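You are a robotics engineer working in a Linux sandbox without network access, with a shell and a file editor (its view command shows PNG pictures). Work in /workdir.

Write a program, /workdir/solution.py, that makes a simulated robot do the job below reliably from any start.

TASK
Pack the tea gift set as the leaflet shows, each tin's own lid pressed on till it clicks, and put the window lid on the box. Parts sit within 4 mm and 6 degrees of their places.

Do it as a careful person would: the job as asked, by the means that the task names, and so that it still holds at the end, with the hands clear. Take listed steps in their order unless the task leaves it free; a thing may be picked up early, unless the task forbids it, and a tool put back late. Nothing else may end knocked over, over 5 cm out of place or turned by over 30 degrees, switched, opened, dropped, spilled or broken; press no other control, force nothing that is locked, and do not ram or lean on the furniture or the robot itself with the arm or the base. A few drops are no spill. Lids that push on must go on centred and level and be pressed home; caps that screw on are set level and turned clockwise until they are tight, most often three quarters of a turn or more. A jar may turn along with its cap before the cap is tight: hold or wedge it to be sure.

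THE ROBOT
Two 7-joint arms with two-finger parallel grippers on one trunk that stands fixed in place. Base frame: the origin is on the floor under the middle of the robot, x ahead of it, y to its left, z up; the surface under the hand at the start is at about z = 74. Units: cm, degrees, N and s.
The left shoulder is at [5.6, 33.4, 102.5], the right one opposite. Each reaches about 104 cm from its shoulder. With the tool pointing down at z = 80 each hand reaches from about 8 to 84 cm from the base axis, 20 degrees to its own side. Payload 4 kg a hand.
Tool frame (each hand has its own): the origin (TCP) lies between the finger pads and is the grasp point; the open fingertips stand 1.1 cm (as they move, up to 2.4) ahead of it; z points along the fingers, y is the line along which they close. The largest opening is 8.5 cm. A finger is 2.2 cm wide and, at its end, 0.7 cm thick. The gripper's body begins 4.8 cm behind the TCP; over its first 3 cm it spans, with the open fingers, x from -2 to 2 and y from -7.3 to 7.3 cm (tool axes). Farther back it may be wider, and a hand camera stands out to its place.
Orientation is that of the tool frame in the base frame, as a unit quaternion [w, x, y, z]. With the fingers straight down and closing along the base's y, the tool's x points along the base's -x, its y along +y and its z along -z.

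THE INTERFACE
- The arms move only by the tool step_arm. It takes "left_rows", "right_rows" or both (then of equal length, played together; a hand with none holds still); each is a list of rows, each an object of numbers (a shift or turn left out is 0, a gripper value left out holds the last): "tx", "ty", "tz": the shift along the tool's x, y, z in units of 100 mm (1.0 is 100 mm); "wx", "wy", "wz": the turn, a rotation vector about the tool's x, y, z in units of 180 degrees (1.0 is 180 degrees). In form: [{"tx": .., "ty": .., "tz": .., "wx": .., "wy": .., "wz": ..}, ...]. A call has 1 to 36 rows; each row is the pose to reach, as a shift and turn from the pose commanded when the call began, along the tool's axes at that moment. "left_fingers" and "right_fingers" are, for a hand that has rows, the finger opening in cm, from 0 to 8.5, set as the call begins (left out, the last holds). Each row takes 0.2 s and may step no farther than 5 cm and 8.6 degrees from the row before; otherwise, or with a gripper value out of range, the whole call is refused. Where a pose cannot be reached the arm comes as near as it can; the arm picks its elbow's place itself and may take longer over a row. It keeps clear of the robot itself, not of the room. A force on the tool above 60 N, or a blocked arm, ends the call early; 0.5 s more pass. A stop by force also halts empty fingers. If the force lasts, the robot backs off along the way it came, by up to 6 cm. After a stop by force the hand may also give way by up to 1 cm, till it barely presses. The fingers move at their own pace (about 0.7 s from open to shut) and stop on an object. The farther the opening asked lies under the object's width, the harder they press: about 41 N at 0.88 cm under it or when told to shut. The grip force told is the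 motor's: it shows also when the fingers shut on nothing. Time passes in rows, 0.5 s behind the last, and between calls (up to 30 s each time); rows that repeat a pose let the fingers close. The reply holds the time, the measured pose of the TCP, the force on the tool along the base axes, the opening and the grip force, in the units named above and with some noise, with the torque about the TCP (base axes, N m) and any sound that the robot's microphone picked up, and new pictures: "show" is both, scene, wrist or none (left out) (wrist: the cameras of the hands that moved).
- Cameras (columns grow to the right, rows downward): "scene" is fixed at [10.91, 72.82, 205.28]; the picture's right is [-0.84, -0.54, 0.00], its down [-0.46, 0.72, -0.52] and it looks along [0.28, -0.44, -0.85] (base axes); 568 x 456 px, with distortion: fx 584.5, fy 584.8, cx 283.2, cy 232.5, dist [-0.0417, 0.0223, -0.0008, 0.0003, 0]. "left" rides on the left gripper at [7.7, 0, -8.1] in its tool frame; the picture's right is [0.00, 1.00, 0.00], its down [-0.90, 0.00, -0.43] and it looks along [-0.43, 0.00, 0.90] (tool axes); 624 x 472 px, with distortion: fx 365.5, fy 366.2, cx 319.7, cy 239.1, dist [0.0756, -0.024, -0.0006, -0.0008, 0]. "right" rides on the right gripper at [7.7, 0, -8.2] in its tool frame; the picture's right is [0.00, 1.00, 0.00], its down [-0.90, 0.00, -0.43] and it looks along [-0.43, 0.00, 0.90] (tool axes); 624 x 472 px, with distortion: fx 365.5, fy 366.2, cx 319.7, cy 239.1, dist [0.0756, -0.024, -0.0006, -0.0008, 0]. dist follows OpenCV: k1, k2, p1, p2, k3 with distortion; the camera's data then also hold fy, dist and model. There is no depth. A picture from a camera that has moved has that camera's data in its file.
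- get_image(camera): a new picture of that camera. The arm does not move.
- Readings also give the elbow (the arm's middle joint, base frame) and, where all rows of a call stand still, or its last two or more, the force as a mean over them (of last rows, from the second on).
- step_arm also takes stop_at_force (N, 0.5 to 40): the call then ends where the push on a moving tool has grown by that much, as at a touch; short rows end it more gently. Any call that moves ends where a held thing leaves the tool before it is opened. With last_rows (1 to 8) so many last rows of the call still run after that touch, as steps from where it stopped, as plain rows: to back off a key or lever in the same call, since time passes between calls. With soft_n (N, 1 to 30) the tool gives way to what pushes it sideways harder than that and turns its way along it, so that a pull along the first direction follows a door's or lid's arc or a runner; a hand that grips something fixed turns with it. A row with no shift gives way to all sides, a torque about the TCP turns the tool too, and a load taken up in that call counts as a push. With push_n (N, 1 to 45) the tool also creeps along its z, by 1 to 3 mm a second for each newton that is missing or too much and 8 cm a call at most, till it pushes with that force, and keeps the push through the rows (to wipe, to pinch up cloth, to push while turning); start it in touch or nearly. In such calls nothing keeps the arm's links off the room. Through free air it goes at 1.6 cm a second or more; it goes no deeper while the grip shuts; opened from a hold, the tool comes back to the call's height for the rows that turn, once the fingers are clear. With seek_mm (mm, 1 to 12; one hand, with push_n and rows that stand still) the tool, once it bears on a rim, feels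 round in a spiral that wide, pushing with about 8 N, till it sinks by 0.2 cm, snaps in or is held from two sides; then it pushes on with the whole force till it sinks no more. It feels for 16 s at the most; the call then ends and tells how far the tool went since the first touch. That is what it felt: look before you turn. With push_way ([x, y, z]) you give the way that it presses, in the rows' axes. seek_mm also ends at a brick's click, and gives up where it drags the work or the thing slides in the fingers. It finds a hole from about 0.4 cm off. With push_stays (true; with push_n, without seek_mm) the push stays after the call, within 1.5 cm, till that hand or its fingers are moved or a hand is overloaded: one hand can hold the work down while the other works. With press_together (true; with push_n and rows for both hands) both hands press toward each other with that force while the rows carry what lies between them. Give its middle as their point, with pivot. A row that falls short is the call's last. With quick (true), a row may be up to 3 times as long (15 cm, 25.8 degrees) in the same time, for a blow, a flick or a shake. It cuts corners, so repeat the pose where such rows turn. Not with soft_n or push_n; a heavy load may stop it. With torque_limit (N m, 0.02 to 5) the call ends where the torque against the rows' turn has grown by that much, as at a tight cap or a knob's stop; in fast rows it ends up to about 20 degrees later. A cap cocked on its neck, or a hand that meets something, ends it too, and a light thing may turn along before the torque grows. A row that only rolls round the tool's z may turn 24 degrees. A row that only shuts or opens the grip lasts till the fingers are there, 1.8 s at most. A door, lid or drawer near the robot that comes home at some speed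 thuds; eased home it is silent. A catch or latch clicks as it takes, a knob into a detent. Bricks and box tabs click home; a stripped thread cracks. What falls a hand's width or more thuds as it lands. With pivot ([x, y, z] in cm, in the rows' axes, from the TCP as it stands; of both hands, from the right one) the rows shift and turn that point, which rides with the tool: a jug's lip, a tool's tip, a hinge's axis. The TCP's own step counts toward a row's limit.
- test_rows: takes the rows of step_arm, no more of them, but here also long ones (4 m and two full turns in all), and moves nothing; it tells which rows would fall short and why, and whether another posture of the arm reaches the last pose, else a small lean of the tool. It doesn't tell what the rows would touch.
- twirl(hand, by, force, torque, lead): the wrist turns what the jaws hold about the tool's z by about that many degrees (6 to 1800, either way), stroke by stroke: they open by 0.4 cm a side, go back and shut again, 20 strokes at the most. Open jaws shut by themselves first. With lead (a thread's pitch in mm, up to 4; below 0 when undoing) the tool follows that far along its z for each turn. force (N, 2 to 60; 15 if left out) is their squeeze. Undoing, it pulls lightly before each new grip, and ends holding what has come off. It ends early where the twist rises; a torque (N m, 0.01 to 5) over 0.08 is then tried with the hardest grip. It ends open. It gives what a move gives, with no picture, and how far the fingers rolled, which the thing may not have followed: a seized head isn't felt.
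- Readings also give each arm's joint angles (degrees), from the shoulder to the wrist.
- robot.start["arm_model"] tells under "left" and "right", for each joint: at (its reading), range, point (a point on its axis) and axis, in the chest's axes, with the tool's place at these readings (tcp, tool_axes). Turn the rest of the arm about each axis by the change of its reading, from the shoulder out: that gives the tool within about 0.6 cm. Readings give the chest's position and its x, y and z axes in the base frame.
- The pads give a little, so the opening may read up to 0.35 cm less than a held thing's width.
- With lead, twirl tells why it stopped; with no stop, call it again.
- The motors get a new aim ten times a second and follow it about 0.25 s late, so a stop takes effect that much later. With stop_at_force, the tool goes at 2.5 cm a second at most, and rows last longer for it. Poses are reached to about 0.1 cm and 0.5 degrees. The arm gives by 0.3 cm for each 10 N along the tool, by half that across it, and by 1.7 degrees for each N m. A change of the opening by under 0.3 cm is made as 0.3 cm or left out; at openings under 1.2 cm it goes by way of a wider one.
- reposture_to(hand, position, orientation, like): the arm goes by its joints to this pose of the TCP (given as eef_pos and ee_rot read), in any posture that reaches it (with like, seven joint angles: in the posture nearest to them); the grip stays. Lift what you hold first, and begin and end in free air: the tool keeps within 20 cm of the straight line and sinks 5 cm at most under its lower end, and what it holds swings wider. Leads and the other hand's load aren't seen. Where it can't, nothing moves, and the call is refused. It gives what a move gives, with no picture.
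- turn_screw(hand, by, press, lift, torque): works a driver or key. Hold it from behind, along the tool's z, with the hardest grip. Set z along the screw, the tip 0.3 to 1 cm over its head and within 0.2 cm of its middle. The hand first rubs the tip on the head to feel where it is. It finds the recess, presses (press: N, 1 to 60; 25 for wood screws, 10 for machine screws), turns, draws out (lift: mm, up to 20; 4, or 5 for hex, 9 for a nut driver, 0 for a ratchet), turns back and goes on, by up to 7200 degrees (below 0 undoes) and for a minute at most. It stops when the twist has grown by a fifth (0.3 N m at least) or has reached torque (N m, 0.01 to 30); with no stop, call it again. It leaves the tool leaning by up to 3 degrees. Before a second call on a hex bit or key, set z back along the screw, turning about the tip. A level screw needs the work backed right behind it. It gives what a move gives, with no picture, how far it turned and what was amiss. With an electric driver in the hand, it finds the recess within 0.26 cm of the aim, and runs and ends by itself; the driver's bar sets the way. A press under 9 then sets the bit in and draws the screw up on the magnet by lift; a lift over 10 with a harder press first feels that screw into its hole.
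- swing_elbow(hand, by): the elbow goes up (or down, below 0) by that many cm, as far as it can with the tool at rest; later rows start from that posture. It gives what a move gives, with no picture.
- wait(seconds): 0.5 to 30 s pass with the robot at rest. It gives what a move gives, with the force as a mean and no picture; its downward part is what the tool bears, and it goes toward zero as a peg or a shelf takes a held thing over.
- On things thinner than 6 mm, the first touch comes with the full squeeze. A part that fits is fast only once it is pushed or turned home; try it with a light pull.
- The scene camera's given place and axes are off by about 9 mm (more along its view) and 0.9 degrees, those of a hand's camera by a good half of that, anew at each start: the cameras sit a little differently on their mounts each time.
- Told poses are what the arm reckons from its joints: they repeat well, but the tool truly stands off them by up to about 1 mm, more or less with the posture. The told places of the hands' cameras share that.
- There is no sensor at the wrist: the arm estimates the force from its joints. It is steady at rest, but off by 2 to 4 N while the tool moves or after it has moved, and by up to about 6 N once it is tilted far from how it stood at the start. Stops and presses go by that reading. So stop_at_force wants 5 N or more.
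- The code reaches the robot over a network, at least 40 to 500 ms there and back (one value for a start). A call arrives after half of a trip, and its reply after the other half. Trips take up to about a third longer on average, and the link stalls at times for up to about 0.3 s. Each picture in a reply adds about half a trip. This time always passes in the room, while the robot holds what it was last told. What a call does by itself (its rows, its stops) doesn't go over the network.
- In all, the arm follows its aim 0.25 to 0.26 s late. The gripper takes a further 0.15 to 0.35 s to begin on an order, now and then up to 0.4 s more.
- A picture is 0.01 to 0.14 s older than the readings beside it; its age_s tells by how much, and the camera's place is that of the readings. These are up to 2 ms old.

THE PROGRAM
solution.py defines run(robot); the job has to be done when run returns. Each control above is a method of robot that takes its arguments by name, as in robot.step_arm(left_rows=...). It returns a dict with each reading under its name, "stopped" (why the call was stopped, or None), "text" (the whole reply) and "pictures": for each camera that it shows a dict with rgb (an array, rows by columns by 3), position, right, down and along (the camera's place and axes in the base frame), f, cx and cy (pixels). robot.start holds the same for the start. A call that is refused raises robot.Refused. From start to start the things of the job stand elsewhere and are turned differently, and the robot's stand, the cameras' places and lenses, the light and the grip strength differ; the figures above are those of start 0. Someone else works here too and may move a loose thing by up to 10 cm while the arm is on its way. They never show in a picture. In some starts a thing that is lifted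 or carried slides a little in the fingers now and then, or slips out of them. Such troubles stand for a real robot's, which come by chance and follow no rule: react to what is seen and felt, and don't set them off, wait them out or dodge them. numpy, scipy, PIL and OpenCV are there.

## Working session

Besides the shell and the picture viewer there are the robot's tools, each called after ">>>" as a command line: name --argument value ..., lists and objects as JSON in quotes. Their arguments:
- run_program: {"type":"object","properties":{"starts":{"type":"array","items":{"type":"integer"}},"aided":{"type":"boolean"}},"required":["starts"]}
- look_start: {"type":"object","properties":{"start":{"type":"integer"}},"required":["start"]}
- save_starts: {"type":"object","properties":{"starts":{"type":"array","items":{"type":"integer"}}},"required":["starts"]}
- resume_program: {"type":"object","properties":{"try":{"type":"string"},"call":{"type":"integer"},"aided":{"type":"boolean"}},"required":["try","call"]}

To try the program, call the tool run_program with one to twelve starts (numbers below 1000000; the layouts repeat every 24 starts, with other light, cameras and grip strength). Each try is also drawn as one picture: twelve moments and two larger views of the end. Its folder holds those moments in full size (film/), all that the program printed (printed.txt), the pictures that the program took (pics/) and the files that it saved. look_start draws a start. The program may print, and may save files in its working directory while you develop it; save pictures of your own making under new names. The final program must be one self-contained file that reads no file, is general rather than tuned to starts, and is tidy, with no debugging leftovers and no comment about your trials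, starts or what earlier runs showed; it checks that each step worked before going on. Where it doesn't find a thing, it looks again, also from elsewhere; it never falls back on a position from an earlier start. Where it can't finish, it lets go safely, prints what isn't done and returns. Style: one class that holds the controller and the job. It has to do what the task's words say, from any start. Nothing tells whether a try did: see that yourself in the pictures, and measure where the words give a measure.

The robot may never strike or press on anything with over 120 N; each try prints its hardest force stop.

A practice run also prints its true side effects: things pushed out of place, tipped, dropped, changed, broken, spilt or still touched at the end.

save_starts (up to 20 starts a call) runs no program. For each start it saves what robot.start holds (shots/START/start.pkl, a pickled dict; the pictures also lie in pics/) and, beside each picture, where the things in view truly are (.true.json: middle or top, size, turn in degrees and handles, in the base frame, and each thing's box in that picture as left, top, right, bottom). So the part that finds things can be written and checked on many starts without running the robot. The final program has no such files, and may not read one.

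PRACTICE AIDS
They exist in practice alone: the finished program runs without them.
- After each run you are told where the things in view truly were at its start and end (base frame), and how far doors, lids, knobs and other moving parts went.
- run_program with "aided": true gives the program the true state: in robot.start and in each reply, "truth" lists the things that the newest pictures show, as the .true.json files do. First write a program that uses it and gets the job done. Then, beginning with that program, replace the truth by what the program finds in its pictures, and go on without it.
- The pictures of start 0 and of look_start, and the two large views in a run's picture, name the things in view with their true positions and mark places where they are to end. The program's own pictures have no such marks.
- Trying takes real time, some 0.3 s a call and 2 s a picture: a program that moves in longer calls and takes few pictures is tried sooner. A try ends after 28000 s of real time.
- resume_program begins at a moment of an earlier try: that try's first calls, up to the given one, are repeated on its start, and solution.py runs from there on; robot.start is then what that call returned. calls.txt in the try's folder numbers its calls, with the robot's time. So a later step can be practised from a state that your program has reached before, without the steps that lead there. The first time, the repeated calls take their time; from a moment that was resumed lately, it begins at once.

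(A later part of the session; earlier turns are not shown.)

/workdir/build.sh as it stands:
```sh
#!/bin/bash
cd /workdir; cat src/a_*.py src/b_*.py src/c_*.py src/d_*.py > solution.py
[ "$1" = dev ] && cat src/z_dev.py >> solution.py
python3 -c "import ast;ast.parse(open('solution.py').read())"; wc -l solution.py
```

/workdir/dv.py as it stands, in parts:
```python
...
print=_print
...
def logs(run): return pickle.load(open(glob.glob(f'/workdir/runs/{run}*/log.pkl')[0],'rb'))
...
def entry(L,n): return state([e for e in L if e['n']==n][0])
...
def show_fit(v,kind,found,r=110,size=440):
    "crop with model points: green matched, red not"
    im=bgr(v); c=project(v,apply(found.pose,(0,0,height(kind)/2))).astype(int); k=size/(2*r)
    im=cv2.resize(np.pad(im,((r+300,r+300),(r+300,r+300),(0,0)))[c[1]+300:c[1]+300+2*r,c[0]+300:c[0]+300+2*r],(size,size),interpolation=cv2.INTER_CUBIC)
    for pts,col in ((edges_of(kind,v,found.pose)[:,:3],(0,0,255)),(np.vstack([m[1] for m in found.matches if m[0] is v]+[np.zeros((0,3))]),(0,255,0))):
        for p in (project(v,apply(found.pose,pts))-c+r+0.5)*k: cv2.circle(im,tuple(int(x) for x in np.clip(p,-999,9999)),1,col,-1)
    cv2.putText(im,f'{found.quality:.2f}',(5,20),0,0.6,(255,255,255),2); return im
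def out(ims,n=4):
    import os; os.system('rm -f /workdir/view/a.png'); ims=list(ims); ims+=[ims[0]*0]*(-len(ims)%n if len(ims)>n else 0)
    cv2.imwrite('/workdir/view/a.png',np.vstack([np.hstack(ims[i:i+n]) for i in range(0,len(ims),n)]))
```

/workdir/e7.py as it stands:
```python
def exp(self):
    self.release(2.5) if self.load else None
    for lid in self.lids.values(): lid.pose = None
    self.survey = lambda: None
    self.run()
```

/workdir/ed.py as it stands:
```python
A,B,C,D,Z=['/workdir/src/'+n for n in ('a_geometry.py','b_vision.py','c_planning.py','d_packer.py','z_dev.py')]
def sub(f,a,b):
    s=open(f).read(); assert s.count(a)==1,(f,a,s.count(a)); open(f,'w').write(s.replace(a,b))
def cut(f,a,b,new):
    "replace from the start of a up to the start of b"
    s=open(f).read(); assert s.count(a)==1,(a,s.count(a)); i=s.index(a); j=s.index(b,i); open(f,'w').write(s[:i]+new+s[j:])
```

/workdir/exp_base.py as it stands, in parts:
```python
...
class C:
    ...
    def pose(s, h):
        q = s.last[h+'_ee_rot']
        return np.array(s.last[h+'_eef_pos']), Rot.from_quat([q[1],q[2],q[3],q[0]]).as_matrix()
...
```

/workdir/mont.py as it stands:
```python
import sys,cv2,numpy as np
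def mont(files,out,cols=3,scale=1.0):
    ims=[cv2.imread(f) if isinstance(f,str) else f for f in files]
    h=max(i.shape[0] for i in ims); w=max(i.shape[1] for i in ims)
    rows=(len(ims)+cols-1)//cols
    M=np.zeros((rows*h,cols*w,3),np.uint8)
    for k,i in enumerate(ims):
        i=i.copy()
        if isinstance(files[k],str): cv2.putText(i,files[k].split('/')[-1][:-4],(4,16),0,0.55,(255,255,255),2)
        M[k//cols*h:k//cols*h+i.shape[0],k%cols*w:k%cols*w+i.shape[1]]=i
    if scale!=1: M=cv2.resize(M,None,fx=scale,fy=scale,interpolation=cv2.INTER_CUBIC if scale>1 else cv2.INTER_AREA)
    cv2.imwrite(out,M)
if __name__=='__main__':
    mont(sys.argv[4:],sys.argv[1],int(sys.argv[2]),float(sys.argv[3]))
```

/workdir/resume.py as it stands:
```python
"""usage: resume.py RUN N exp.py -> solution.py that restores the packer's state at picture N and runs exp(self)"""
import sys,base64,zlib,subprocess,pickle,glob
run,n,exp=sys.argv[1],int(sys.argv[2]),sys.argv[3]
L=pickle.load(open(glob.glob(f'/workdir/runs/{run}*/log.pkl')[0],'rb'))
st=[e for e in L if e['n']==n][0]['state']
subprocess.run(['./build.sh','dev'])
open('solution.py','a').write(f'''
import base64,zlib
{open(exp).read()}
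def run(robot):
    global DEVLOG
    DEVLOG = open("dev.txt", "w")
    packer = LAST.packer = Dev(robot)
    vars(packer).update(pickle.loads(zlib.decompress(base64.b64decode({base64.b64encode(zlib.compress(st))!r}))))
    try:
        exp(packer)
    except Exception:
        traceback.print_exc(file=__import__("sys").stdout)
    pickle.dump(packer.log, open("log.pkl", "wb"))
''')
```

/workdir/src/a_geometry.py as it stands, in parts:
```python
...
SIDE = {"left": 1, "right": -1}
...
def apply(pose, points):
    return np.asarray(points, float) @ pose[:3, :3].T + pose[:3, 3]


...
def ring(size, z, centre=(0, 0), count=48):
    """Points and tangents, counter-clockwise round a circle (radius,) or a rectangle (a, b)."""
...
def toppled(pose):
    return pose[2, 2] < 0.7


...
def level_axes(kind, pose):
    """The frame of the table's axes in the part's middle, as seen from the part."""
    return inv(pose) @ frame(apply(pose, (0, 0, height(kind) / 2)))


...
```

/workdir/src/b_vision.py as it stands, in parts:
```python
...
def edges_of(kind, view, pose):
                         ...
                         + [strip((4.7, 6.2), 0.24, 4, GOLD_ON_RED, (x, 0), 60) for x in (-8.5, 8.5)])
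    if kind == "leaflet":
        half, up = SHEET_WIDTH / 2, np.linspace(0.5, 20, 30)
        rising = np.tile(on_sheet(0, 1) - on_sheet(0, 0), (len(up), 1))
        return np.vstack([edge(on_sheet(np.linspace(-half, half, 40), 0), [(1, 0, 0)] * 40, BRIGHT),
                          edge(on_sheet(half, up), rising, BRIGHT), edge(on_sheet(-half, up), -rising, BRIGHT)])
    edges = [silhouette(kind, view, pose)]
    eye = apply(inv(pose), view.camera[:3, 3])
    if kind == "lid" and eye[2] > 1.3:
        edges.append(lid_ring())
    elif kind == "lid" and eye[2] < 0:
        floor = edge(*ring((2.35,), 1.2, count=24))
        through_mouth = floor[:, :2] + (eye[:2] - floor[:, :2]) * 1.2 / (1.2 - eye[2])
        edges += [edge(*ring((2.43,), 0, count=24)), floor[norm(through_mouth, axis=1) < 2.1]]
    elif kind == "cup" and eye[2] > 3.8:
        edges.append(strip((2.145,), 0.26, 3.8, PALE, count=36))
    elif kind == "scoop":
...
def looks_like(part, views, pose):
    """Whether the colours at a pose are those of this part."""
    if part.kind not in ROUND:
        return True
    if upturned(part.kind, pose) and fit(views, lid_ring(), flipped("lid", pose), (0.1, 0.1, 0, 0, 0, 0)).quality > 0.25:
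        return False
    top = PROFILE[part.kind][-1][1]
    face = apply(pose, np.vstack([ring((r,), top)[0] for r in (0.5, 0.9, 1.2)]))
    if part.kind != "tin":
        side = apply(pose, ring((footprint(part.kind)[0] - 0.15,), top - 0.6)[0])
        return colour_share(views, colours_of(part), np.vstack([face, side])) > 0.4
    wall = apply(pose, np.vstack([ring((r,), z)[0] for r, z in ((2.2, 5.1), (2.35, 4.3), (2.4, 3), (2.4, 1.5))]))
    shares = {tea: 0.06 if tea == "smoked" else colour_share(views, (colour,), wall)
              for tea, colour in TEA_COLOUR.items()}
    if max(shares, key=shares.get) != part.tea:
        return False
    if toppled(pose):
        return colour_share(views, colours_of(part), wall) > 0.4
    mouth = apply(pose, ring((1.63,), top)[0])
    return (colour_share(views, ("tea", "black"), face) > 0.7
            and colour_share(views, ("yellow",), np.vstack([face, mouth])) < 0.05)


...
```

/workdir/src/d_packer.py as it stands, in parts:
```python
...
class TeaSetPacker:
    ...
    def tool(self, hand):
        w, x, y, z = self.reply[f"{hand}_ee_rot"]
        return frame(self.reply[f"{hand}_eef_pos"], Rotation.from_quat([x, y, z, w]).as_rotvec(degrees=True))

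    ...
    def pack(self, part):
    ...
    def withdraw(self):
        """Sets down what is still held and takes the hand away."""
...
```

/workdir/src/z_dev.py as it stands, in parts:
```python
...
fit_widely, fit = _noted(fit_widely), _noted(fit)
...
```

```bash
cd /workdir && grep -v "target box\|touch\|glide" runs/051_start161/dev.txt | cut -c1-170 | head -70
```

```text
[132 399] STOCK box ? missing ['smoked lid'] lost ('jasmine lid', array([77.98, 34.75, 75.3 ]), np.float64(180.0))
[132 399] TAKE jasmine lid left tilt 14 lean [  0. 180.   0.] from [77.98 34.75 75.3 ] cost 4.0
[133 433]   note jasmine lid q 0.74 [ 0.22 -0.08  0.  ] tilt 180.0 take 
[136 441]   load q 0.75 moved [ 0.09 -0.02 -0.03] [0.  1.6 0. ] | fit ? | before ? gap 4.97
[136 441] HAND OVER
[151 493]   load q 0.99 moved [-0.11  0.07 -0.02] [ 0.  -0.7 -0. ] | fit [-0.01  0.01 -0.04] tilt 0.8/0 | before [ 0.11 -0.06 -0.02] tilt 0.2/0 gap 4.99
[153 508]     right at [42.07  0.05 76.36] e [0.07 0.05 0.31] F [0.7, 2.0, 4.1]  
[154 511]     right at [42.07  0.05 76.37] e [0.07 0.05 0.32] F [1.3, 2.4, -0.3]  
[154 511]   SET DOWN jasmine lid [42.07  0.05 76.37] heading 180 [38.4, 45.3, -6.0, 97.2, 6.7, 37.9, -48.0]
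[154 511] TAKE jasmine lid left tilt 0 lean [0. 0. 0.] from [42.  0. 74.] cost 5.6
[157 522]   note jasmine lid q 0.91 [ 0.05 -0.12  0.  ] tilt 0.0 take 
[160 530]   load q 0.97 moved [ 0.03  0.02 -0.02] [ 0.  -0.6  0. ] | fit ? | before ? gap 4.99
[162 535]   load q 1.00 moved [0.01 0.01 0.03] [ 0.  -0.2  0. ] | fit [ 0.22 -0.17 -0.01] tilt 0.7/0 | before [ 0.19 -0.15 -0.01] tilt 0.1/0 gap 4.99
[162 535]   note jasmine lid q 0.85  tilt 0.0 measure_target 
[164 539]     left at [59.83  4.68 81.05] e [ 0.12 -0.05  0.38] F [-0.2, 0.2, 5.9]  
[164 539]   load q 0.94 moved [ 0.13 -0.02  0.06] [ 0.  -0.6 -0. ] | fit [ 0.22 -0.24  0.02] tilt 1.1/0 | before [ 0.14 -0.11 -0.02] tilt 0.1/0 gap 4.99
[165 542]     left at [59.83  4.69 81.06] e [ 0.12 -0.04  0.39] F [0.9, -0.3, 1.0]  
[171 550]     left at [59.83  4.67 82.2 ] e [ 0.1  -0.06  1.32] F [-3.8, 1.9, 20.3]  {'heard': 'snap'}
[171 550] TAKE oolong lid right tilt 0 lean [0. 0. 0.] from [ 42.39 -10.89  74.  ] cost 5.6
[174 561]   note oolong lid q 0.49 [-0.06  0.04  0.  ] tilt 0.0 take 
[177 569]   load q 0.42 moved [0.05 0.09 0.06] [0.  1.6 0. ] | fit [0.01 0.09 0.01] tilt 1.6/180 | before [ 0.01 -0.02 -0.05] tilt 0.4/180 gap 4.97
[179 573]   load q 0.41 moved [-0.08 -0.02 -0.03] [ 0.  -1.4 -0. ] | fit [-0.07  0.07 -0.01] tilt 0.1/179 | before [-0.06  0.1  -0.04] tilt 0.1/179 gap 4.97
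[179 573]   note oolong lid q 0.84  tilt 0.0 measure_target 
[181 577]   load q 0.43 moved [0.   0.06 0.02] [-0.  -0.8 -0. ] | fit [-0.05  0.08 -0.03] tilt 0.6/180 | before [-0.04 -0.01 -0.11] tilt 0.3/180 gap 4.97
[183 580]   load q 0.43 moved [ 0.03  0.02 -0.02] [-0.  -1.1 -0. ] | fit [-0.11  0.07  0.01] tilt 1.0/179 | before [-0.15 -0.01 -0.03] tilt 1.4/179 gap 4.97
[183 580]   note oolong lid q 0.83  tilt 0.0 measure_target 
[185 584]   load q 0.41 moved [ 0.06  0.03 -0.01] [-0.  -0.8 -0. ] | fit [-0.09  0.12 -0.04] tilt 0.8/180 | before [-0.15  0.01 -0.09] tilt 0.0/180 gap 4.92
[187 586]   load q 0.43 moved [ 0.03  0.   -0.02] [ 0.  -1.2 -0. ] | fit [-0.06  0.12 -0.01] tilt 0.9/179 | before [-0.11  0.05 -0.05] tilt 1.3/179 gap 4.92
[187 586]   note oolong lid q 0.81  tilt 0.0 measure_target 
[189 590]   load q 0.41 moved [0.06 0.02 0.  ] [ 0.  -1.1 -0. ] | fit [-0.05  0.13 -0.05] tilt 0.5/180 | before [-0.11  0.03 -0.11] tilt 0.0/180 gap 4.92
!! oolong lid: it doesn't go into its place
[193 606]   SET DOWN oolong lid [42.13 -9.07 76.1 ] heading -180 [31.4, 41.6, -2.2, 107.5, 1.4, 32.3, -34.2]
[212 659] STOCK box [0.09 0.07 0.  ] dyaw -0.1 tilt 0.0/0 missing ['smoked lid'] lost ('oolong lid', array([42.12, -9.05, 75.3 ]), np.float64(180.0))
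[212 659] TAKE oolong lid right tilt 0 lean [  0. 180.   0.] from [42.12 -9.05 75.3 ] cost 2.9
[214 698]   note oolong lid q 0.76 [-0.09  0.09  0.  ] tilt 180.0 take 
[217 706]   load q 0.70 moved [-0.02  0.09 -0.05] [ 0.  -1.6 -0. ] | fit [-0.03  0.06  0.  ] tilt 178.4/180 | before [ 0.01 -0.03 -0.05] tilt 180.0/180 gap 5.04
[217 706] HAND OVER
[232 758]   load q 1.00 moved [ 0.17 -0.01  0.08] [-0. -0. -0.] | fit [ 0.33 -0.02 -0.09] tilt 0.2/0 | before [ 0.16 -0.   -0.17] tilt 0.2/0 gap 4.97
[235 774]   SET DOWN oolong lid [42.04  0.06 76.05] heading 150 [42.1, 45.2, -0.5, 97.9, 0.8, 36.8, -13.0]
[235 774] TAKE oolong lid right tilt 0 lean [0. 0. 0.] from [42.  0. 74.] cost 5.7
[238 786]   note oolong lid q 1.00 [-0.07  0.28  0.  ] tilt 0.0 take 
[241 793]   load q 1.00 moved [0.02 0.05 0.  ] [ 0.  -0.8  0. ] | fit [ 0.03  0.17 -0.05] tilt 0.8/0 | before [ 0.07  0.13 -0.05] tilt 0.1/0 gap 4.97
[243 798]   load q 1.00 moved [-0.01  0.05 -0.01] [-0.  -0.2  0. ] | fit [-0.01  0.16 -0.03] tilt 1.3/0 | before [ 0.03  0.13 -0.02] tilt 0.3/0 gap 4.97
[243 798]   note oolong lid q 0.86  tilt 0.0 measure_target 
[245 802]   load q 0.90 moved [-0.02  0.04 -0.02] [-0.  -0.1  0. ] | fit [0.03 0.16 0.01] tilt 0.9/0 | before [0.07 0.15 0.03] tilt 0.2/0 gap 4.97
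[253 815]     right at [59.62 -1.51 82.19] e [0.16 0.18 1.79] F [-6.2, -2.7, 23.9]  {'heard': 'snap'}
[253 815] TAKE rose lid right tilt 7 lean [0. 0. 0.] from [66.8  -1.41 74.  ] cost 6.4
[255 820]   note rose lid q 0.48 [ 0.04 -0.04  0.  ] tilt 0.0 take 
[258 828]   load q 0.48 moved [0.07 0.05 0.07] [-0.   0.1  0. ] | fit [0.02 0.02 0.02] tilt 0.2/180 | before [-0.06 -0.02 -0.05] tilt 0.2/180 gap 5.04
[260 833]   load q 0.44 moved [ 0.11  0.07 -0.  ] [ 0.  -0.2 -0. ] | fit [-0.1   0.11  0.05] tilt 0.2/180 | before [-0.18 -0.07 -0.01] tilt 0.0/180 gap 5.04
[260 833]   note rose lid q 0.82  tilt 0.0 measure_target 
[262 837]   load q 0.46 moved [ 0.01 -0.01  0.01] [ 0.  -0.3 -0. ] | fit [-0.08  0.11  0.03] tilt 0.5/180 | before [-0.15  0.06 -0.05] tilt 0.3/180 gap 5.04
[264 840]   load q 0.42 moved [ 0.01 -0.    0.03] [-0.  -0.2 -0. ] | fit [-0.09  0.16  0.11] tilt 0.2/180 | before [-0.15  0.1   0.01] tilt 0.1/180 gap 5.04
[264 840]   note rose lid q 0.90  tilt 0.0 measure_target 
[266 844]   load q 0.44 moved [-0.01 -0.03  0.03] [-0.  -0.1 -0. ] | fit [-0.09  0.14  0.05] tilt 0.3/180 | before [-0.16  0.11 -0.04] tilt 0.3/180 gap 5.04
[268 846]   load q 0.43 moved [ 0.03 -0.    0.04] [ 0.  -0.1 -0. ] | fit [-0.05  0.09  0.08] tilt 0.1/179 | before [-0.13  0.02 -0.02] tilt 0.1/179 gap 5.04
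[268 846]   note rose lid q 0.82  tilt 0.0 measure_target 
[270 850]   load q 0.44 moved [0.01 0.   0.04] [ 0.  -0.1  0. ] | fit [-0.03  0.08  0.04] tilt 0.0/180 | before [-0.09  0.02 -0.06] tilt 0.0/180 gap 5.04
!! rose lid: it doesn't go into its place
[274 866]   SET DOWN rose lid [41.88 -3.18 76.5 ] heading -150 [40.7, 40.5, 0.1, 109.7, 3.9, 23.1, -14.2]
[293 920] STOCK box ? missing ['rose lid'] lost False
!! rose lid: it wasn't found
[310 992] STOCK box ? missing ['smoked lid'] lost ('rose lid', array([42.16, -2.89, 75.3 ]), np.float64(180.0))
[310 992] TAKE rose lid right tilt 0 lean [  0. 180.   0.] from [42.16 -2.89 75.3 ] cost 3.0
[311 1026]   note rose lid q 0.72 [-0.1  -0.06  0.  ] tilt 180.0 take 
[314 1034]   load q 0.80 moved [0.02 0.1  0.23] [0.  0.7 0. ] | fit [-0.04  0.1  -0.28] tilt 179.3/180 | before [ 0.06  0.06 -0.05] tilt 179.9/180 gap 4.92
[314 1034] HAND OVER
[329 1087]   load q 1.00 moved [ 0.09 -0.02  0.02] [ 0.  -0.5 -0. ] | fit [ 0.3  -0.01 -0.01] tilt 0.4/0 | before [ 0.22  0.01 -0.03] tilt 0.1/0 gap 5.04
[332 1104]   SET DOWN rose lid [42.02 -3.01 76.11] heading 150 [38.1, 47.7, -10.9, 93.0, 12.3, 40.3, -25.0]
[332 1104] TAKE rose lid right tilt 0 lean [0. 0. 0.] from [42. -3. 74.] cost 5.6
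```

```bash
cd /workdir && python3 resume.py 042 114 e7.py
```

```text
1578 solution.py
```

>>> resume_program --try "042_start161" --call 114 --aided true

```text
start 161: the program ran to its end; ended at 1500 s after 289 calls; force stops 0; side effects: none; picture: runs/052_start161/film.png
truly, at the start (base frame, cm): tea set box middle [56.2, -5.2, 76.0], turned -92.0 degrees; foam insert middle [73.7, 42.5, 75.2], turned 171.0 degrees; jasmine tea tin middle [78.1, -38.0, 76.6], turned -72.0 degrees; oolong tea tin middle [69.8, -2.5, 76.6], turned -85.0 degrees; rose tea tin middle [56.7, -32.3, 76.6], turned -9.0 degrees; smoked tea tin middle [72.3, 14.3, 76.6], turned -130.0 degrees; tasting cup middle [78.4, 26.7, 75.9], turned 81.0 degrees; tasting cup middle [34.0, -14.8, 75.9], turned 179.0 degrees; tasting cup middle [70.6, 5.3, 75.9], turned 63.0 degrees; bamboo scoop middle [71.5, -24.5, 74.9], turned -158.0 degrees; window lid middle [56.4, -48.6, 77.2], turned 20.0 degrees; jasmine tin lid middle [45.8, 27.5, 74.6], turned 99.0 degrees; oolong tin lid middle [69.2, -13.9, 74.6], turned -9.0 degrees; rose tin lid middle [59.2, 16.0, 74.6], turned 87.0 degrees; smoked tin lid middle [41.7, -6.0, 74.6], turned -132.0 degrees
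truly, at the end (base frame, cm): tea set box middle [56.3, -5.1, 76.0], turned -92.0 degrees; foam insert middle [56.3, -5.0, 75.6], turned -92.0 degrees; jasmine tea tin middle [59.7, 4.8, 77.0], turned -56.0 degrees; oolong tea tin middle [59.5, -1.8, 77.0], turned -105.0 degrees; rose tea tin middle [59.3, -8.4, 77.0], turned 1.0 degrees; smoked tea tin middle [59.1, -14.9, 77.0], turned -126.0 degrees; tasting cup middle [78.4, 26.7, 75.9], turned 81.0 degrees; tasting cup middle [70.7, 5.3, 75.9], turned 64.0 degrees; bamboo scoop middle [71.5, -24.5, 74.9], turned -158.0 degrees; window lid middle [56.4, -48.6, 77.2], turned 20.0 degrees; jasmine tin lid middle [59.7, 4.8, 79.3], turned 173.0 degrees; oolong tin lid middle [59.5, -1.8, 79.3], turned 153.0 degrees; rose tin lid middle [64.9, 8.0, 76.6], turned 85.0 degrees; smoked tin lid middle [50.8, -4.2, 78.2], turned -13.0 degrees
oolong lid: the fingers didn't get it well
rose lid: it isn't where it was
rose lid: it isn't where it was
rose lid: it isn't where it was
rose lid: it isn't where it was
rose lid: it isn't where it was
rose lid: no hand reaches it
rose lid: no hand reaches it
rose lid: it isn't where it was
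Stopped: the rose lid couldn't be packed
Not packed: rose lid, smoked lid, cup 1, cup 2, cup 3, scoop, window lid
```

```bash
cd /workdir && sed -n '/rose lid/,$p' runs/052_start161/dev.txt | grep -v "target box\|touch\|glide\|measure_target" | cut -c1-170 | sed -n '/TAKE rose\|STOCK.*rose lid., array\|rose lid:/,$p' | head -60
```

```text
[255 820] STOCK box [0.02 0.06 0.  ] dyaw -0.2 tilt 0.0/0 missing ['smoked lid'] lost ('rose lid', array([65.21,  7.45, 78.1 ]), np.float64(118.5))
[255 820] TAKE rose lid left tilt -19 lean [ 0. 30.  0.] from [65.21  7.45 78.1 ] cost 9.4
[259 864]   note rose lid q 0.41 [-0.51  0.54 -0.28] tilt 117.2 take 
!! rose lid: it isn't where it was
[278 918] STOCK box [0.04 0.09 0.  ] dyaw -0.2 tilt 0.0/0 missing ['smoked lid'] lost ('rose lid', array([65.54,  7.89, 76.7 ]), np.float64(108.2))
[278 918] TAKE rose lid left tilt 0 lean [ 0. 40.  0.] from [65.54  7.89 76.7 ] cost 14.2
[281 957]   note rose lid q 0.43 [ 0.07  0.23 -0.01] tilt 108.1 take 
!! rose lid: it isn't where it was
[300 1012] STOCK box [0.06 0.11 0.  ] dyaw -0.1 tilt 0.0/0 missing ['smoked lid'] lost ('rose lid', array([64.31,  8.09, 76.9 ]), np.float64(113.2))
[300 1012] TAKE rose lid left tilt -14 lean [ 0. 30.  0.] from [64.31  8.09 76.9 ] cost 13.2
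[302 1050]   note rose lid q 0.32 [-0.07 -0.02 -0.26] tilt 111.2 take 
!! rose lid: it isn't where it was
[320 1101] STOCK box [0.   0.08 0.  ] dyaw -0.1 tilt 0.0/0 missing ['smoked lid'] lost ('rose lid', array([65.7 ,  7.96, 76.77]), np.float64(108.7))
[320 1101] TAKE rose lid left tilt 0 lean [ 0. 40.  0.] from [65.7   7.96 76.77] cost 14.1
[323 1144]   note rose lid q 0.43 [-0.11  0.13 -0.08] tilt 107.8 take 
!! rose lid: it isn't where it was
[342 1201] STOCK box [0.02 0.06 0.  ] dyaw -0.2 tilt 0.0/0 missing ['smoked lid'] lost ('rose lid', array([65.2 ,  7.42, 78.13]), np.float64(118.6))
[342 1201] TAKE rose lid left tilt -19 lean [ 0. 30.  0.] from [65.2   7.42 78.13] cost 9.4
[345 1246]   note rose lid q 0.32 [1.19 0.94 0.22] tilt 117.9 take 
!! rose lid: it isn't where it was
[364 1300] STOCK box [0.01 0.09 0.  ] dyaw -0.0 tilt 0.0/0 missing ['smoked lid'] lost ('rose lid', array([65.08,  7.99, 76.9 ]), np.float64(120.5))
!! rose lid: no hand reaches it
[381 1372] STOCK box [0.04 0.09 0.  ] dyaw -0.1 tilt 0.0/0 missing ['smoked lid'] lost ('rose lid', array([64.39,  8.07, 76.72]), np.float64(116.6))
!! rose lid: no hand reaches it
[398 1444] STOCK box [0.01 0.09 0.  ] dyaw -0.1 tilt 0.0/0 missing ['smoked lid'] lost ('rose lid', array([65.69,  7.97, 76.71]), np.float64(107.4))
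[398 1444] TAKE rose lid left tilt 1 lean [ 0. 40.  0.] from [65.69  7.97 76.71] cost 14.1
[401 1490]   note rose lid q 0.49 [-0.09  0.12 -0.04] tilt 107.5 take 
!! rose lid: it isn't where it was
!! Stopped: the rose lid couldn't be packed
!! Not packed: rose lid, smoked lid, cup 1, cup 2, cup 3, scoop, window lid
```

```bash
cd /workdir && cat > t32.py <<'EOF'
from dv import *
L=logs('052'); ims=[]
for n in (259,281,302,323,345,401):
    s,v=entry(L,n); lid=s.lids['rose']
    print([(t['centre'],t['tilt'],t['yaw']) for t in s.reply['truth'] if t['name']=='rose tin lid'], apply(lid.pose,(0,0,.65)), lid.pose[:3,2])
    f=fit_widely([v],'lid',lid.pose,(0.8,0.8,0.3,2,2,3),level_axes('lid',lid.pose))
    ims.append(show_fit(v,'lid',f,r=110,size=330))
out(ims,3)
EOF
python3 t32.py
```

```text
[([64.9, 8.0, 76.6], 107, 85.0)] [64.64  7.48 77.79] [-0.88  0.04 -0.48]
[([64.9, 8.0, 76.6], 107, 85.0)] [64.93  7.89 76.5 ] [-0.95  0.01 -0.31]
[([64.9, 8.0, 76.6], 107, 85.0)] [64.89  7.94 76.65] [ 0.89 -0.23 -0.39]
[([64.9, 8.0, 76.6], 107, 85.0)] [65.08  7.99 76.56] [-0.95  0.05 -0.32]
[([64.9, 8.0, 76.6], 107, 85.0)] [64.63  7.45 77.82] [-0.88  0.05 -0.48]
[([64.9, 8.0, 76.6], 107, 85.0)] [65.08  8.01 76.51] [-0.95  0.06 -0.3 ]
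```

View /workdir/view/a.png

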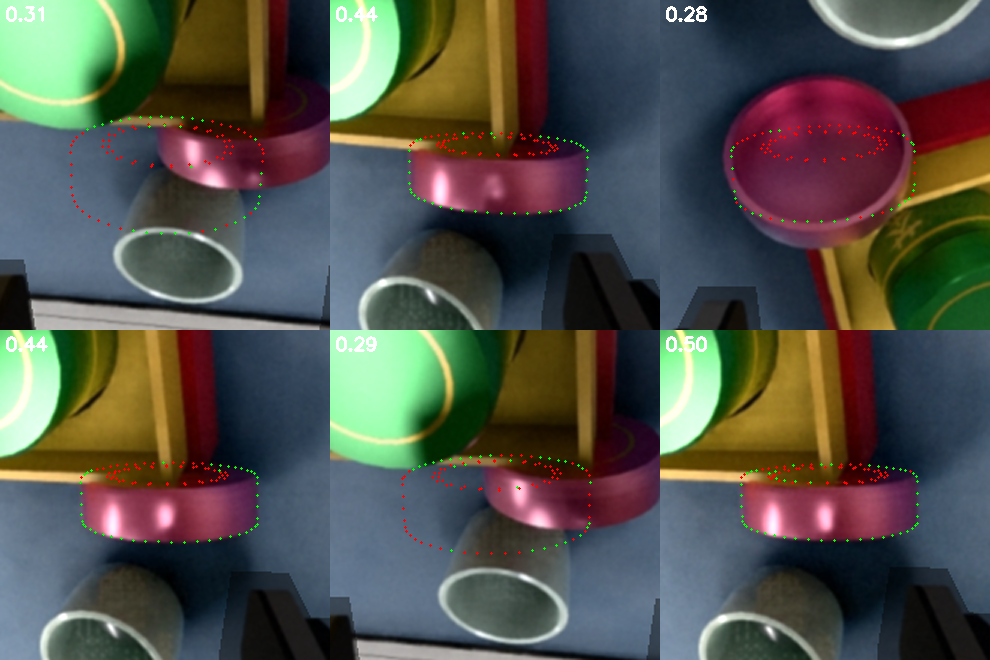

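```bash
cd /workdir && python3 - <<'EOF'
from ed import *
sub(B,'if kind == "lid" and eye[2] > 1.3:','if kind == "lid" and eye[2] > 0.4 * norm(eye):')
sub(B,'ring((r,), top)[0] for r in (0.5, 0.9, 1.2)','ring((r,), top / 2 if toppled(pose) else top)[0] for r in (0.5, 0.9, 1.2)')
EOF
cat > e9.py <<'EOF'
def exp(self):
    for h in SIDE: self.aim[h] = self.tool(h)
    for lid in self.lids.values():
        if not lid.packed: lid.pose = None
    self.survey = lambda: None
    self.run()
EOF
python3 t15.py 1,1,1 130 && python3 resume.py 052 259 e9.py
```

```text
1,1,1 good 1
1578 solution.py
```

>>> resume_program --try "052_start161" --call 259 --aided true

```text
start 161: the program ran to its end; ended at 1577 s after 167 calls; force stops 0; side effects: none; picture: runs/053_start161/film.png
truly, at the start (base frame, cm): tea set box middle [56.2, -5.2, 76.0], turned -92.0 degrees; foam insert middle [73.7, 42.5, 75.2], turned 171.0 degrees; jasmine tea tin middle [78.1, -38.0, 76.6], turned -72.0 degrees; oolong tea tin middle [69.8, -2.5, 76.6], turned -85.0 degrees; rose tea tin middle [56.7, -32.3, 76.6], turned -9.0 degrees; smoked tea tin middle [72.3, 14.3, 76.6], turned -130.0 degrees; tasting cup middle [78.4, 26.7, 75.9], turned 81.0 degrees; tasting cup middle [34.0, -14.8, 75.9], turned 179.0 degrees; tasting cup middle [70.6, 5.3, 75.9], turned 63.0 degrees; bamboo scoop middle [71.5, -24.5, 74.9], turned -158.0 degrees; window lid middle [56.4, -48.6, 77.2], turned 20.0 degrees; jasmine tin lid middle [45.8, 27.5, 74.6], turned 99.0 degrees; oolong tin lid middle [69.2, -13.9, 74.6], turned -9.0 degrees; rose tin lid middle [59.2, 16.0, 74.6], turned 87.0 degrees; smoked tin lid middle [41.7, -6.0, 74.6], turned -132.0 degrees
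truly, at the end (base frame, cm): tea set box middle [56.3, -5.1, 76.0], turned -92.0 degrees; foam insert middle [56.3, -5.0, 75.6], turned -92.0 degrees; jasmine tea tin middle [59.7, 4.8, 77.0], turned -56.0 degrees; oolong tea tin middle [59.5, -1.8, 77.0], turned -105.0 degrees; rose tea tin middle [59.3, -8.4, 77.0], turned 1.0 degrees; smoked tea tin middle [59.1, -14.9, 77.0], turned -126.0 degrees; tasting cup middle [34.0, -14.8, 75.9], turned 179.0 degrees; tasting cup middle [70.7, 5.3, 75.9], turned 64.0 degrees; bamboo scoop middle [71.5, -24.5, 74.9], turned -158.0 degrees; window lid middle [56.4, -48.6, 77.2], turned 20.0 degrees; jasmine tin lid middle [59.7, 4.8, 79.3], turned 173.0 degrees; oolong tin lid middle [59.5, -1.8, 79.3], turned 153.0 degrees; rose tin lid middle [64.9, 8.0, 76.6], turned 85.0 degrees; smoked tin lid middle [50.8, -4.2, 78.2], turned -13.0 degrees
rose lid: no hand reaches it
rose lid: no hand reaches it
rose lid: no hand reaches it
rose lid: the fingers met something
rose lid: it isn't where it was
rose lid: the fingers met something
rose lid: it isn't where it was
rose lid: the fingers met something
Stopped: the rose lid couldn't be packed
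Not packed: rose lid, smoked lid, cup 1, cup 2, cup 3, scoop, window lid
```

```bash
cd /workdir && grep -v "target box\|touch\|glide\|measure_target" runs/053_start161/dev.txt | cut -c1-170 | head -60
```

```text
[278 918] STOCK box [0.05 0.1  0.  ] dyaw -0.2 tilt 0.0/0 missing ['smoked lid'] lost ('rose lid', array([64.41,  8.12, 76.97]), np.float64(113.2))
!! rose lid: no hand reaches it
[295 990] STOCK box [-0.    0.09  0.  ] dyaw -0.1 tilt 0.0/0 missing ['smoked lid'] lost ('rose lid', array([65.64,  7.95, 76.54]), np.float64(104.4))
!! rose lid: no hand reaches it
[312 1064] STOCK box [0.02 0.06 0.  ] dyaw -0.1 tilt 0.0/0 missing ['smoked lid'] lost ('rose lid', array([63.89,  8.06, 76.37]), np.float64(88.6))
!! rose lid: no hand reaches it
[329 1136] STOCK box [0.03 0.08 0.  ] dyaw -0.2 tilt 0.0/0 missing ['smoked lid'] lost ('rose lid', array([65.51,  7.93, 76.76]), np.float64(108.7))
[329 1136] TAKE rose lid left tilt 0 lean [ 0. 40.  0.] from [65.51  7.93 76.76] cost 14.0
[331 1177]   note rose lid q 0.71 [ 0.11  0.17 -0.03] tilt 108.5 take 
!! rose lid: the fingers met something
[353 1238] STOCK box [0.04 0.08 0.  ] dyaw -0.2 tilt 0.0/0 missing ['smoked lid'] lost ('rose lid', array([64.91,  7.99, 76.78]), np.float64(91.2))
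[353 1238] TAKE rose lid left tilt -1 lean [ 0. 20.  0.] from [64.91  7.99 76.78] cost 5.0
[355 1276]   note rose lid q 0.33 [ 0.18 -0.02 -0.04] tilt 91.2 take 
!! rose lid: it isn't where it was
[373 1327] STOCK box [0.01 0.08 0.  ] dyaw -0.1 tilt 0.0/0 missing ['smoked lid'] lost ('rose lid', array([65.65,  7.95, 76.61]), np.float64(105.4))
[373 1327] TAKE rose lid left tilt 3 lean [ 0. 40.  0.] from [65.65  7.95 76.61] cost 14.3
[376 1368]   note rose lid q 0.75 [-0.06  0.11 -0.02] tilt 105.8 take 
!! rose lid: the fingers met something
[398 1431] STOCK box [0.03 0.05 0.  ] dyaw -0.2 tilt 0.0/0 missing ['smoked lid'] lost ('rose lid', array([65.21,  7.41, 78.15]), np.float64(118.5))
[398 1431] TAKE rose lid left tilt -19 lean [ 0. 30.  0.] from [65.21  7.41 78.15] cost 9.3
[401 1475]   note rose lid q 0.30 [ 0.03 -0.31 -0.01] tilt 118.6 take 
!! rose lid: it isn't where it was
[420 1530] STOCK box [-0.01  0.08  0.  ] dyaw -0.0 tilt 0.0/0 missing ['smoked lid'] lost ('rose lid', array([64.3 ,  7.96, 76.38]), np.float64(71.9))
[420 1530] TAKE rose lid left tilt -10 lean [0. 0. 0.] from [64.3   7.96 76.38] cost 9.3
[422 1565]   note rose lid q 0.50 [ 0.28  0.01 -0.07] tilt 72.0 take 
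!! rose lid: the fingers met something
!! Stopped: the rose lid couldn't be packed
!! Not packed: rose lid, smoked lid, cup 1, cup 2, cup 3, scoop, window lid
```

```bash
cd /workdir && cat > e10.py <<'EOF'
def exp(self):
    for h in SIDE: self.aim[h] = self.tool(h)
    self.parts.remove(self.lids["rose"])
    self.lids["smoked"].pose = None
    self.pack(self.lids["smoked"])
    self.withdraw()
EOF
python3 resume.py 052 259 e10.py
```

```text
1578 solution.py
```

>>> resume_program --try "052_start161" --call 259 --aided true

```text
start 161: the program ran to its end; ended at 1074 s after 61 calls; force stops 0; side effects: none; picture: runs/054_start161/film.png
truly, at the start (base frame, cm): tea set box middle [56.2, -5.2, 76.0], turned -92.0 degrees; foam insert middle [73.7, 42.5, 75.2], turned 171.0 degrees; jasmine tea tin middle [78.1, -38.0, 76.6], turned -72.0 degrees; oolong tea tin middle [69.8, -2.5, 76.6], turned -85.0 degrees; rose tea tin middle [56.7, -32.3, 76.6], turned -9.0 degrees; smoked tea tin middle [72.3, 14.3, 76.6], turned -130.0 degrees; tasting cup middle [78.4, 26.7, 75.9], turned 81.0 degrees; tasting cup middle [34.0, -14.8, 75.9], turned 179.0 degrees; tasting cup middle [70.6, 5.3, 75.9], turned 63.0 degrees; bamboo scoop middle [71.5, -24.5, 74.9], turned -158.0 degrees; window lid middle [56.4, -48.6, 77.2], turned 20.0 degrees; jasmine tin lid middle [45.8, 27.5, 74.6], turned 99.0 degrees; oolong tin lid middle [69.2, -13.9, 74.6], turned -9.0 degrees; rose tin lid middle [59.2, 16.0, 74.6], turned 87.0 degrees; smoked tin lid middle [41.7, -6.0, 74.6], turned -132.0 degrees
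truly, at the end (base frame, cm): tea set box middle [56.3, -5.1, 76.0], turned -92.0 degrees; foam insert middle [56.3, -5.0, 75.6], turned -92.0 degrees; tasting cup middle [78.4, 26.7, 75.9], turned 81.0 degrees; tasting cup middle [70.7, 5.3, 75.9], turned 64.0 degrees; bamboo scoop middle [71.5, -24.5, 74.9], turned -158.0 degrees; window lid middle [56.4, -48.6, 77.2], turned 20.0 degrees; smoked tin lid middle [59.2, -14.9, 79.3], turned 69.0 degrees
```

```bash
cd /workdir; grep -v "target box\|touch\|glide\|measure_target" runs/054_start161/dev.txt | cut -c1-170 | head -40
```

```text
[278 918] STOCK box [0.01 0.08 0.  ] dyaw -0.1 tilt 0.0/0 missing [] lost ('smoked lid', array([51.12, -4.21, 79.  ]), np.float64(156.7))
[278 918] TAKE smoked lid right tilt -23 lean [  0. 180.   0.] from [51.12 -4.21 79.  ] cost 3.4
[279 952]   note smoked lid q 0.76 [ 0.03  0.04 -0.15] tilt 156.9 take 
[282 959]   load q 0.64 moved [0.22 0.06 0.13] [ 0.  -4.7 -0. ] | fit [-0.1   0.03  0.  ] tilt 161.6/161 | before [ 0.1  -0.05  0.05] tilt 156.9/161 gap 4.97
[282 959] HAND OVER
[297 1011]   load q 0.78 moved [0.13 0.01 0.09] [-0.   0.1 -0. ] | fit [ 0.27  0.01 -0.11] tilt 0.1/4 | before [ 0.14  0.   -0.2 ] tilt 0.0/4 gap 5.04
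[300 1027]   SET DOWN smoked lid [42.02 -2.94 76.3 ] heading -180 [40.8, 47.1, -6.7, 93.0, 8.0, 40.3, -51.6]
[300 1027] TAKE smoked lid right tilt 0 lean [0. 0. 0.] from [42. -3. 74.] cost 5.5
[303 1038]   note smoked lid q 1.00 [-0.1   0.31  0.  ] tilt 0.0 take 
[306 1047]   load q 0.97 moved [0.02 0.09 0.01] [-0.  -0.8  0. ] | fit [ 0.01  0.1  -0.04] tilt 0.8/0 | before [ 0.07  0.04 -0.05] tilt 0.1/0 gap 5.04
[308 1051]   load q 0.97 moved [-0.06  0.03  0.02] [ 0. -0. -0.] | fit [0.02 0.16 0.05] tilt 1.0/0 | before [0.08 0.16 0.02] tilt 0.3/0 gap 5.04
[310 1055]     right at [ 59.13 -14.84  81.16] e [-0.01  0.04  0.37] F [0.4, 1.5, 3.3]  
[310 1055]   load q 0.93 moved [0.02 0.02 0.05] [ 0.  -0.7  0. ] | fit [-0.02  0.16  0.03] tilt 1.5/0 | before [-0.02  0.13 -0.03] tilt 0.1/0 gap 5.04
[311 1058]     right at [ 59.13 -14.84  81.17] e [-0.01  0.04  0.38] F [1.3, 1.7, -2.5]  
[318 1068]     right at [ 59.33 -14.73  82.2 ] e [0.25 0.08 1.8 ] F [-6.5, -2.8, 26.2]  {'heard': 'snap'}
```

```bash
cd /workdir && cp -r src src_054 && cat sab.py
```

```text
# ---- practice only: lets parts go on the way, to see how they land and whether they are recovered
class Sab(Dev):
    def vantage(self, goal, view, tool):
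        v = super().vantage(goal, view, tool)
        part, hand = self.load.part, self.load.hand
        if not hasattr(self, "rng"):
            self.rng = np.random.default_rng(int(self.robot.start["pictures"]["scene"]["rgb"].sum())); self.done = set()
        if part.name not in self.done and self.rng.random() < CHANCE.get(part.kind, 0):
            self.rise(hand)
            share = self.rng.uniform(*SHARE)
            self.glide(hand, between(hand, self.aim[hand], v, [share])[0][0])
            part.pose = self.tool(hand) @ inv(self.load.hold.tool)
            self.load = None
            self.play(hand, [self.aim[hand]] * 6, fingers=self.gap(hand) + 2.5)
            T = self.robot.get_image(camera="scene").get("truth", []) + self.robot.get_image(camera=hand).get("truth", [])
            name = NAMES.get(part.kind) or (f"{part.tea} tea tin" if part.kind == "tin" else f"{part.tea} tin lid")
            ts = sorted([t for t in T if t["name"] == name], key=lambda t: norm(part.pose[:2, 3] - t["centre"][:2]))[:1]
            self.say("SAB", part.name, f"share {share:.2f}", part.pose[:3, 3], "->", [(t["centre"], t["tilt"]) for t in ts], "in box frame", apply(inv(self.box.pose), part.pose[:3, 3])[:2])
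            self.done.add(part.name)
            raise RuntimeError("it was let go")
        self.done.add(part.name)
        return v
Dev = Sab
```

```bash
cd /workdir && ./build.sh dev && (echo 'CHANCE={"lid":0.5,"tin":0.25,"foam":0.3,"cover":0.4}; SHARE=(0.15,0.75)'; cat sab.py) >> solution.py && python3 -c "import ast;ast.parse(open('solution.py').read())"
```

```text
1578 solution.py
```

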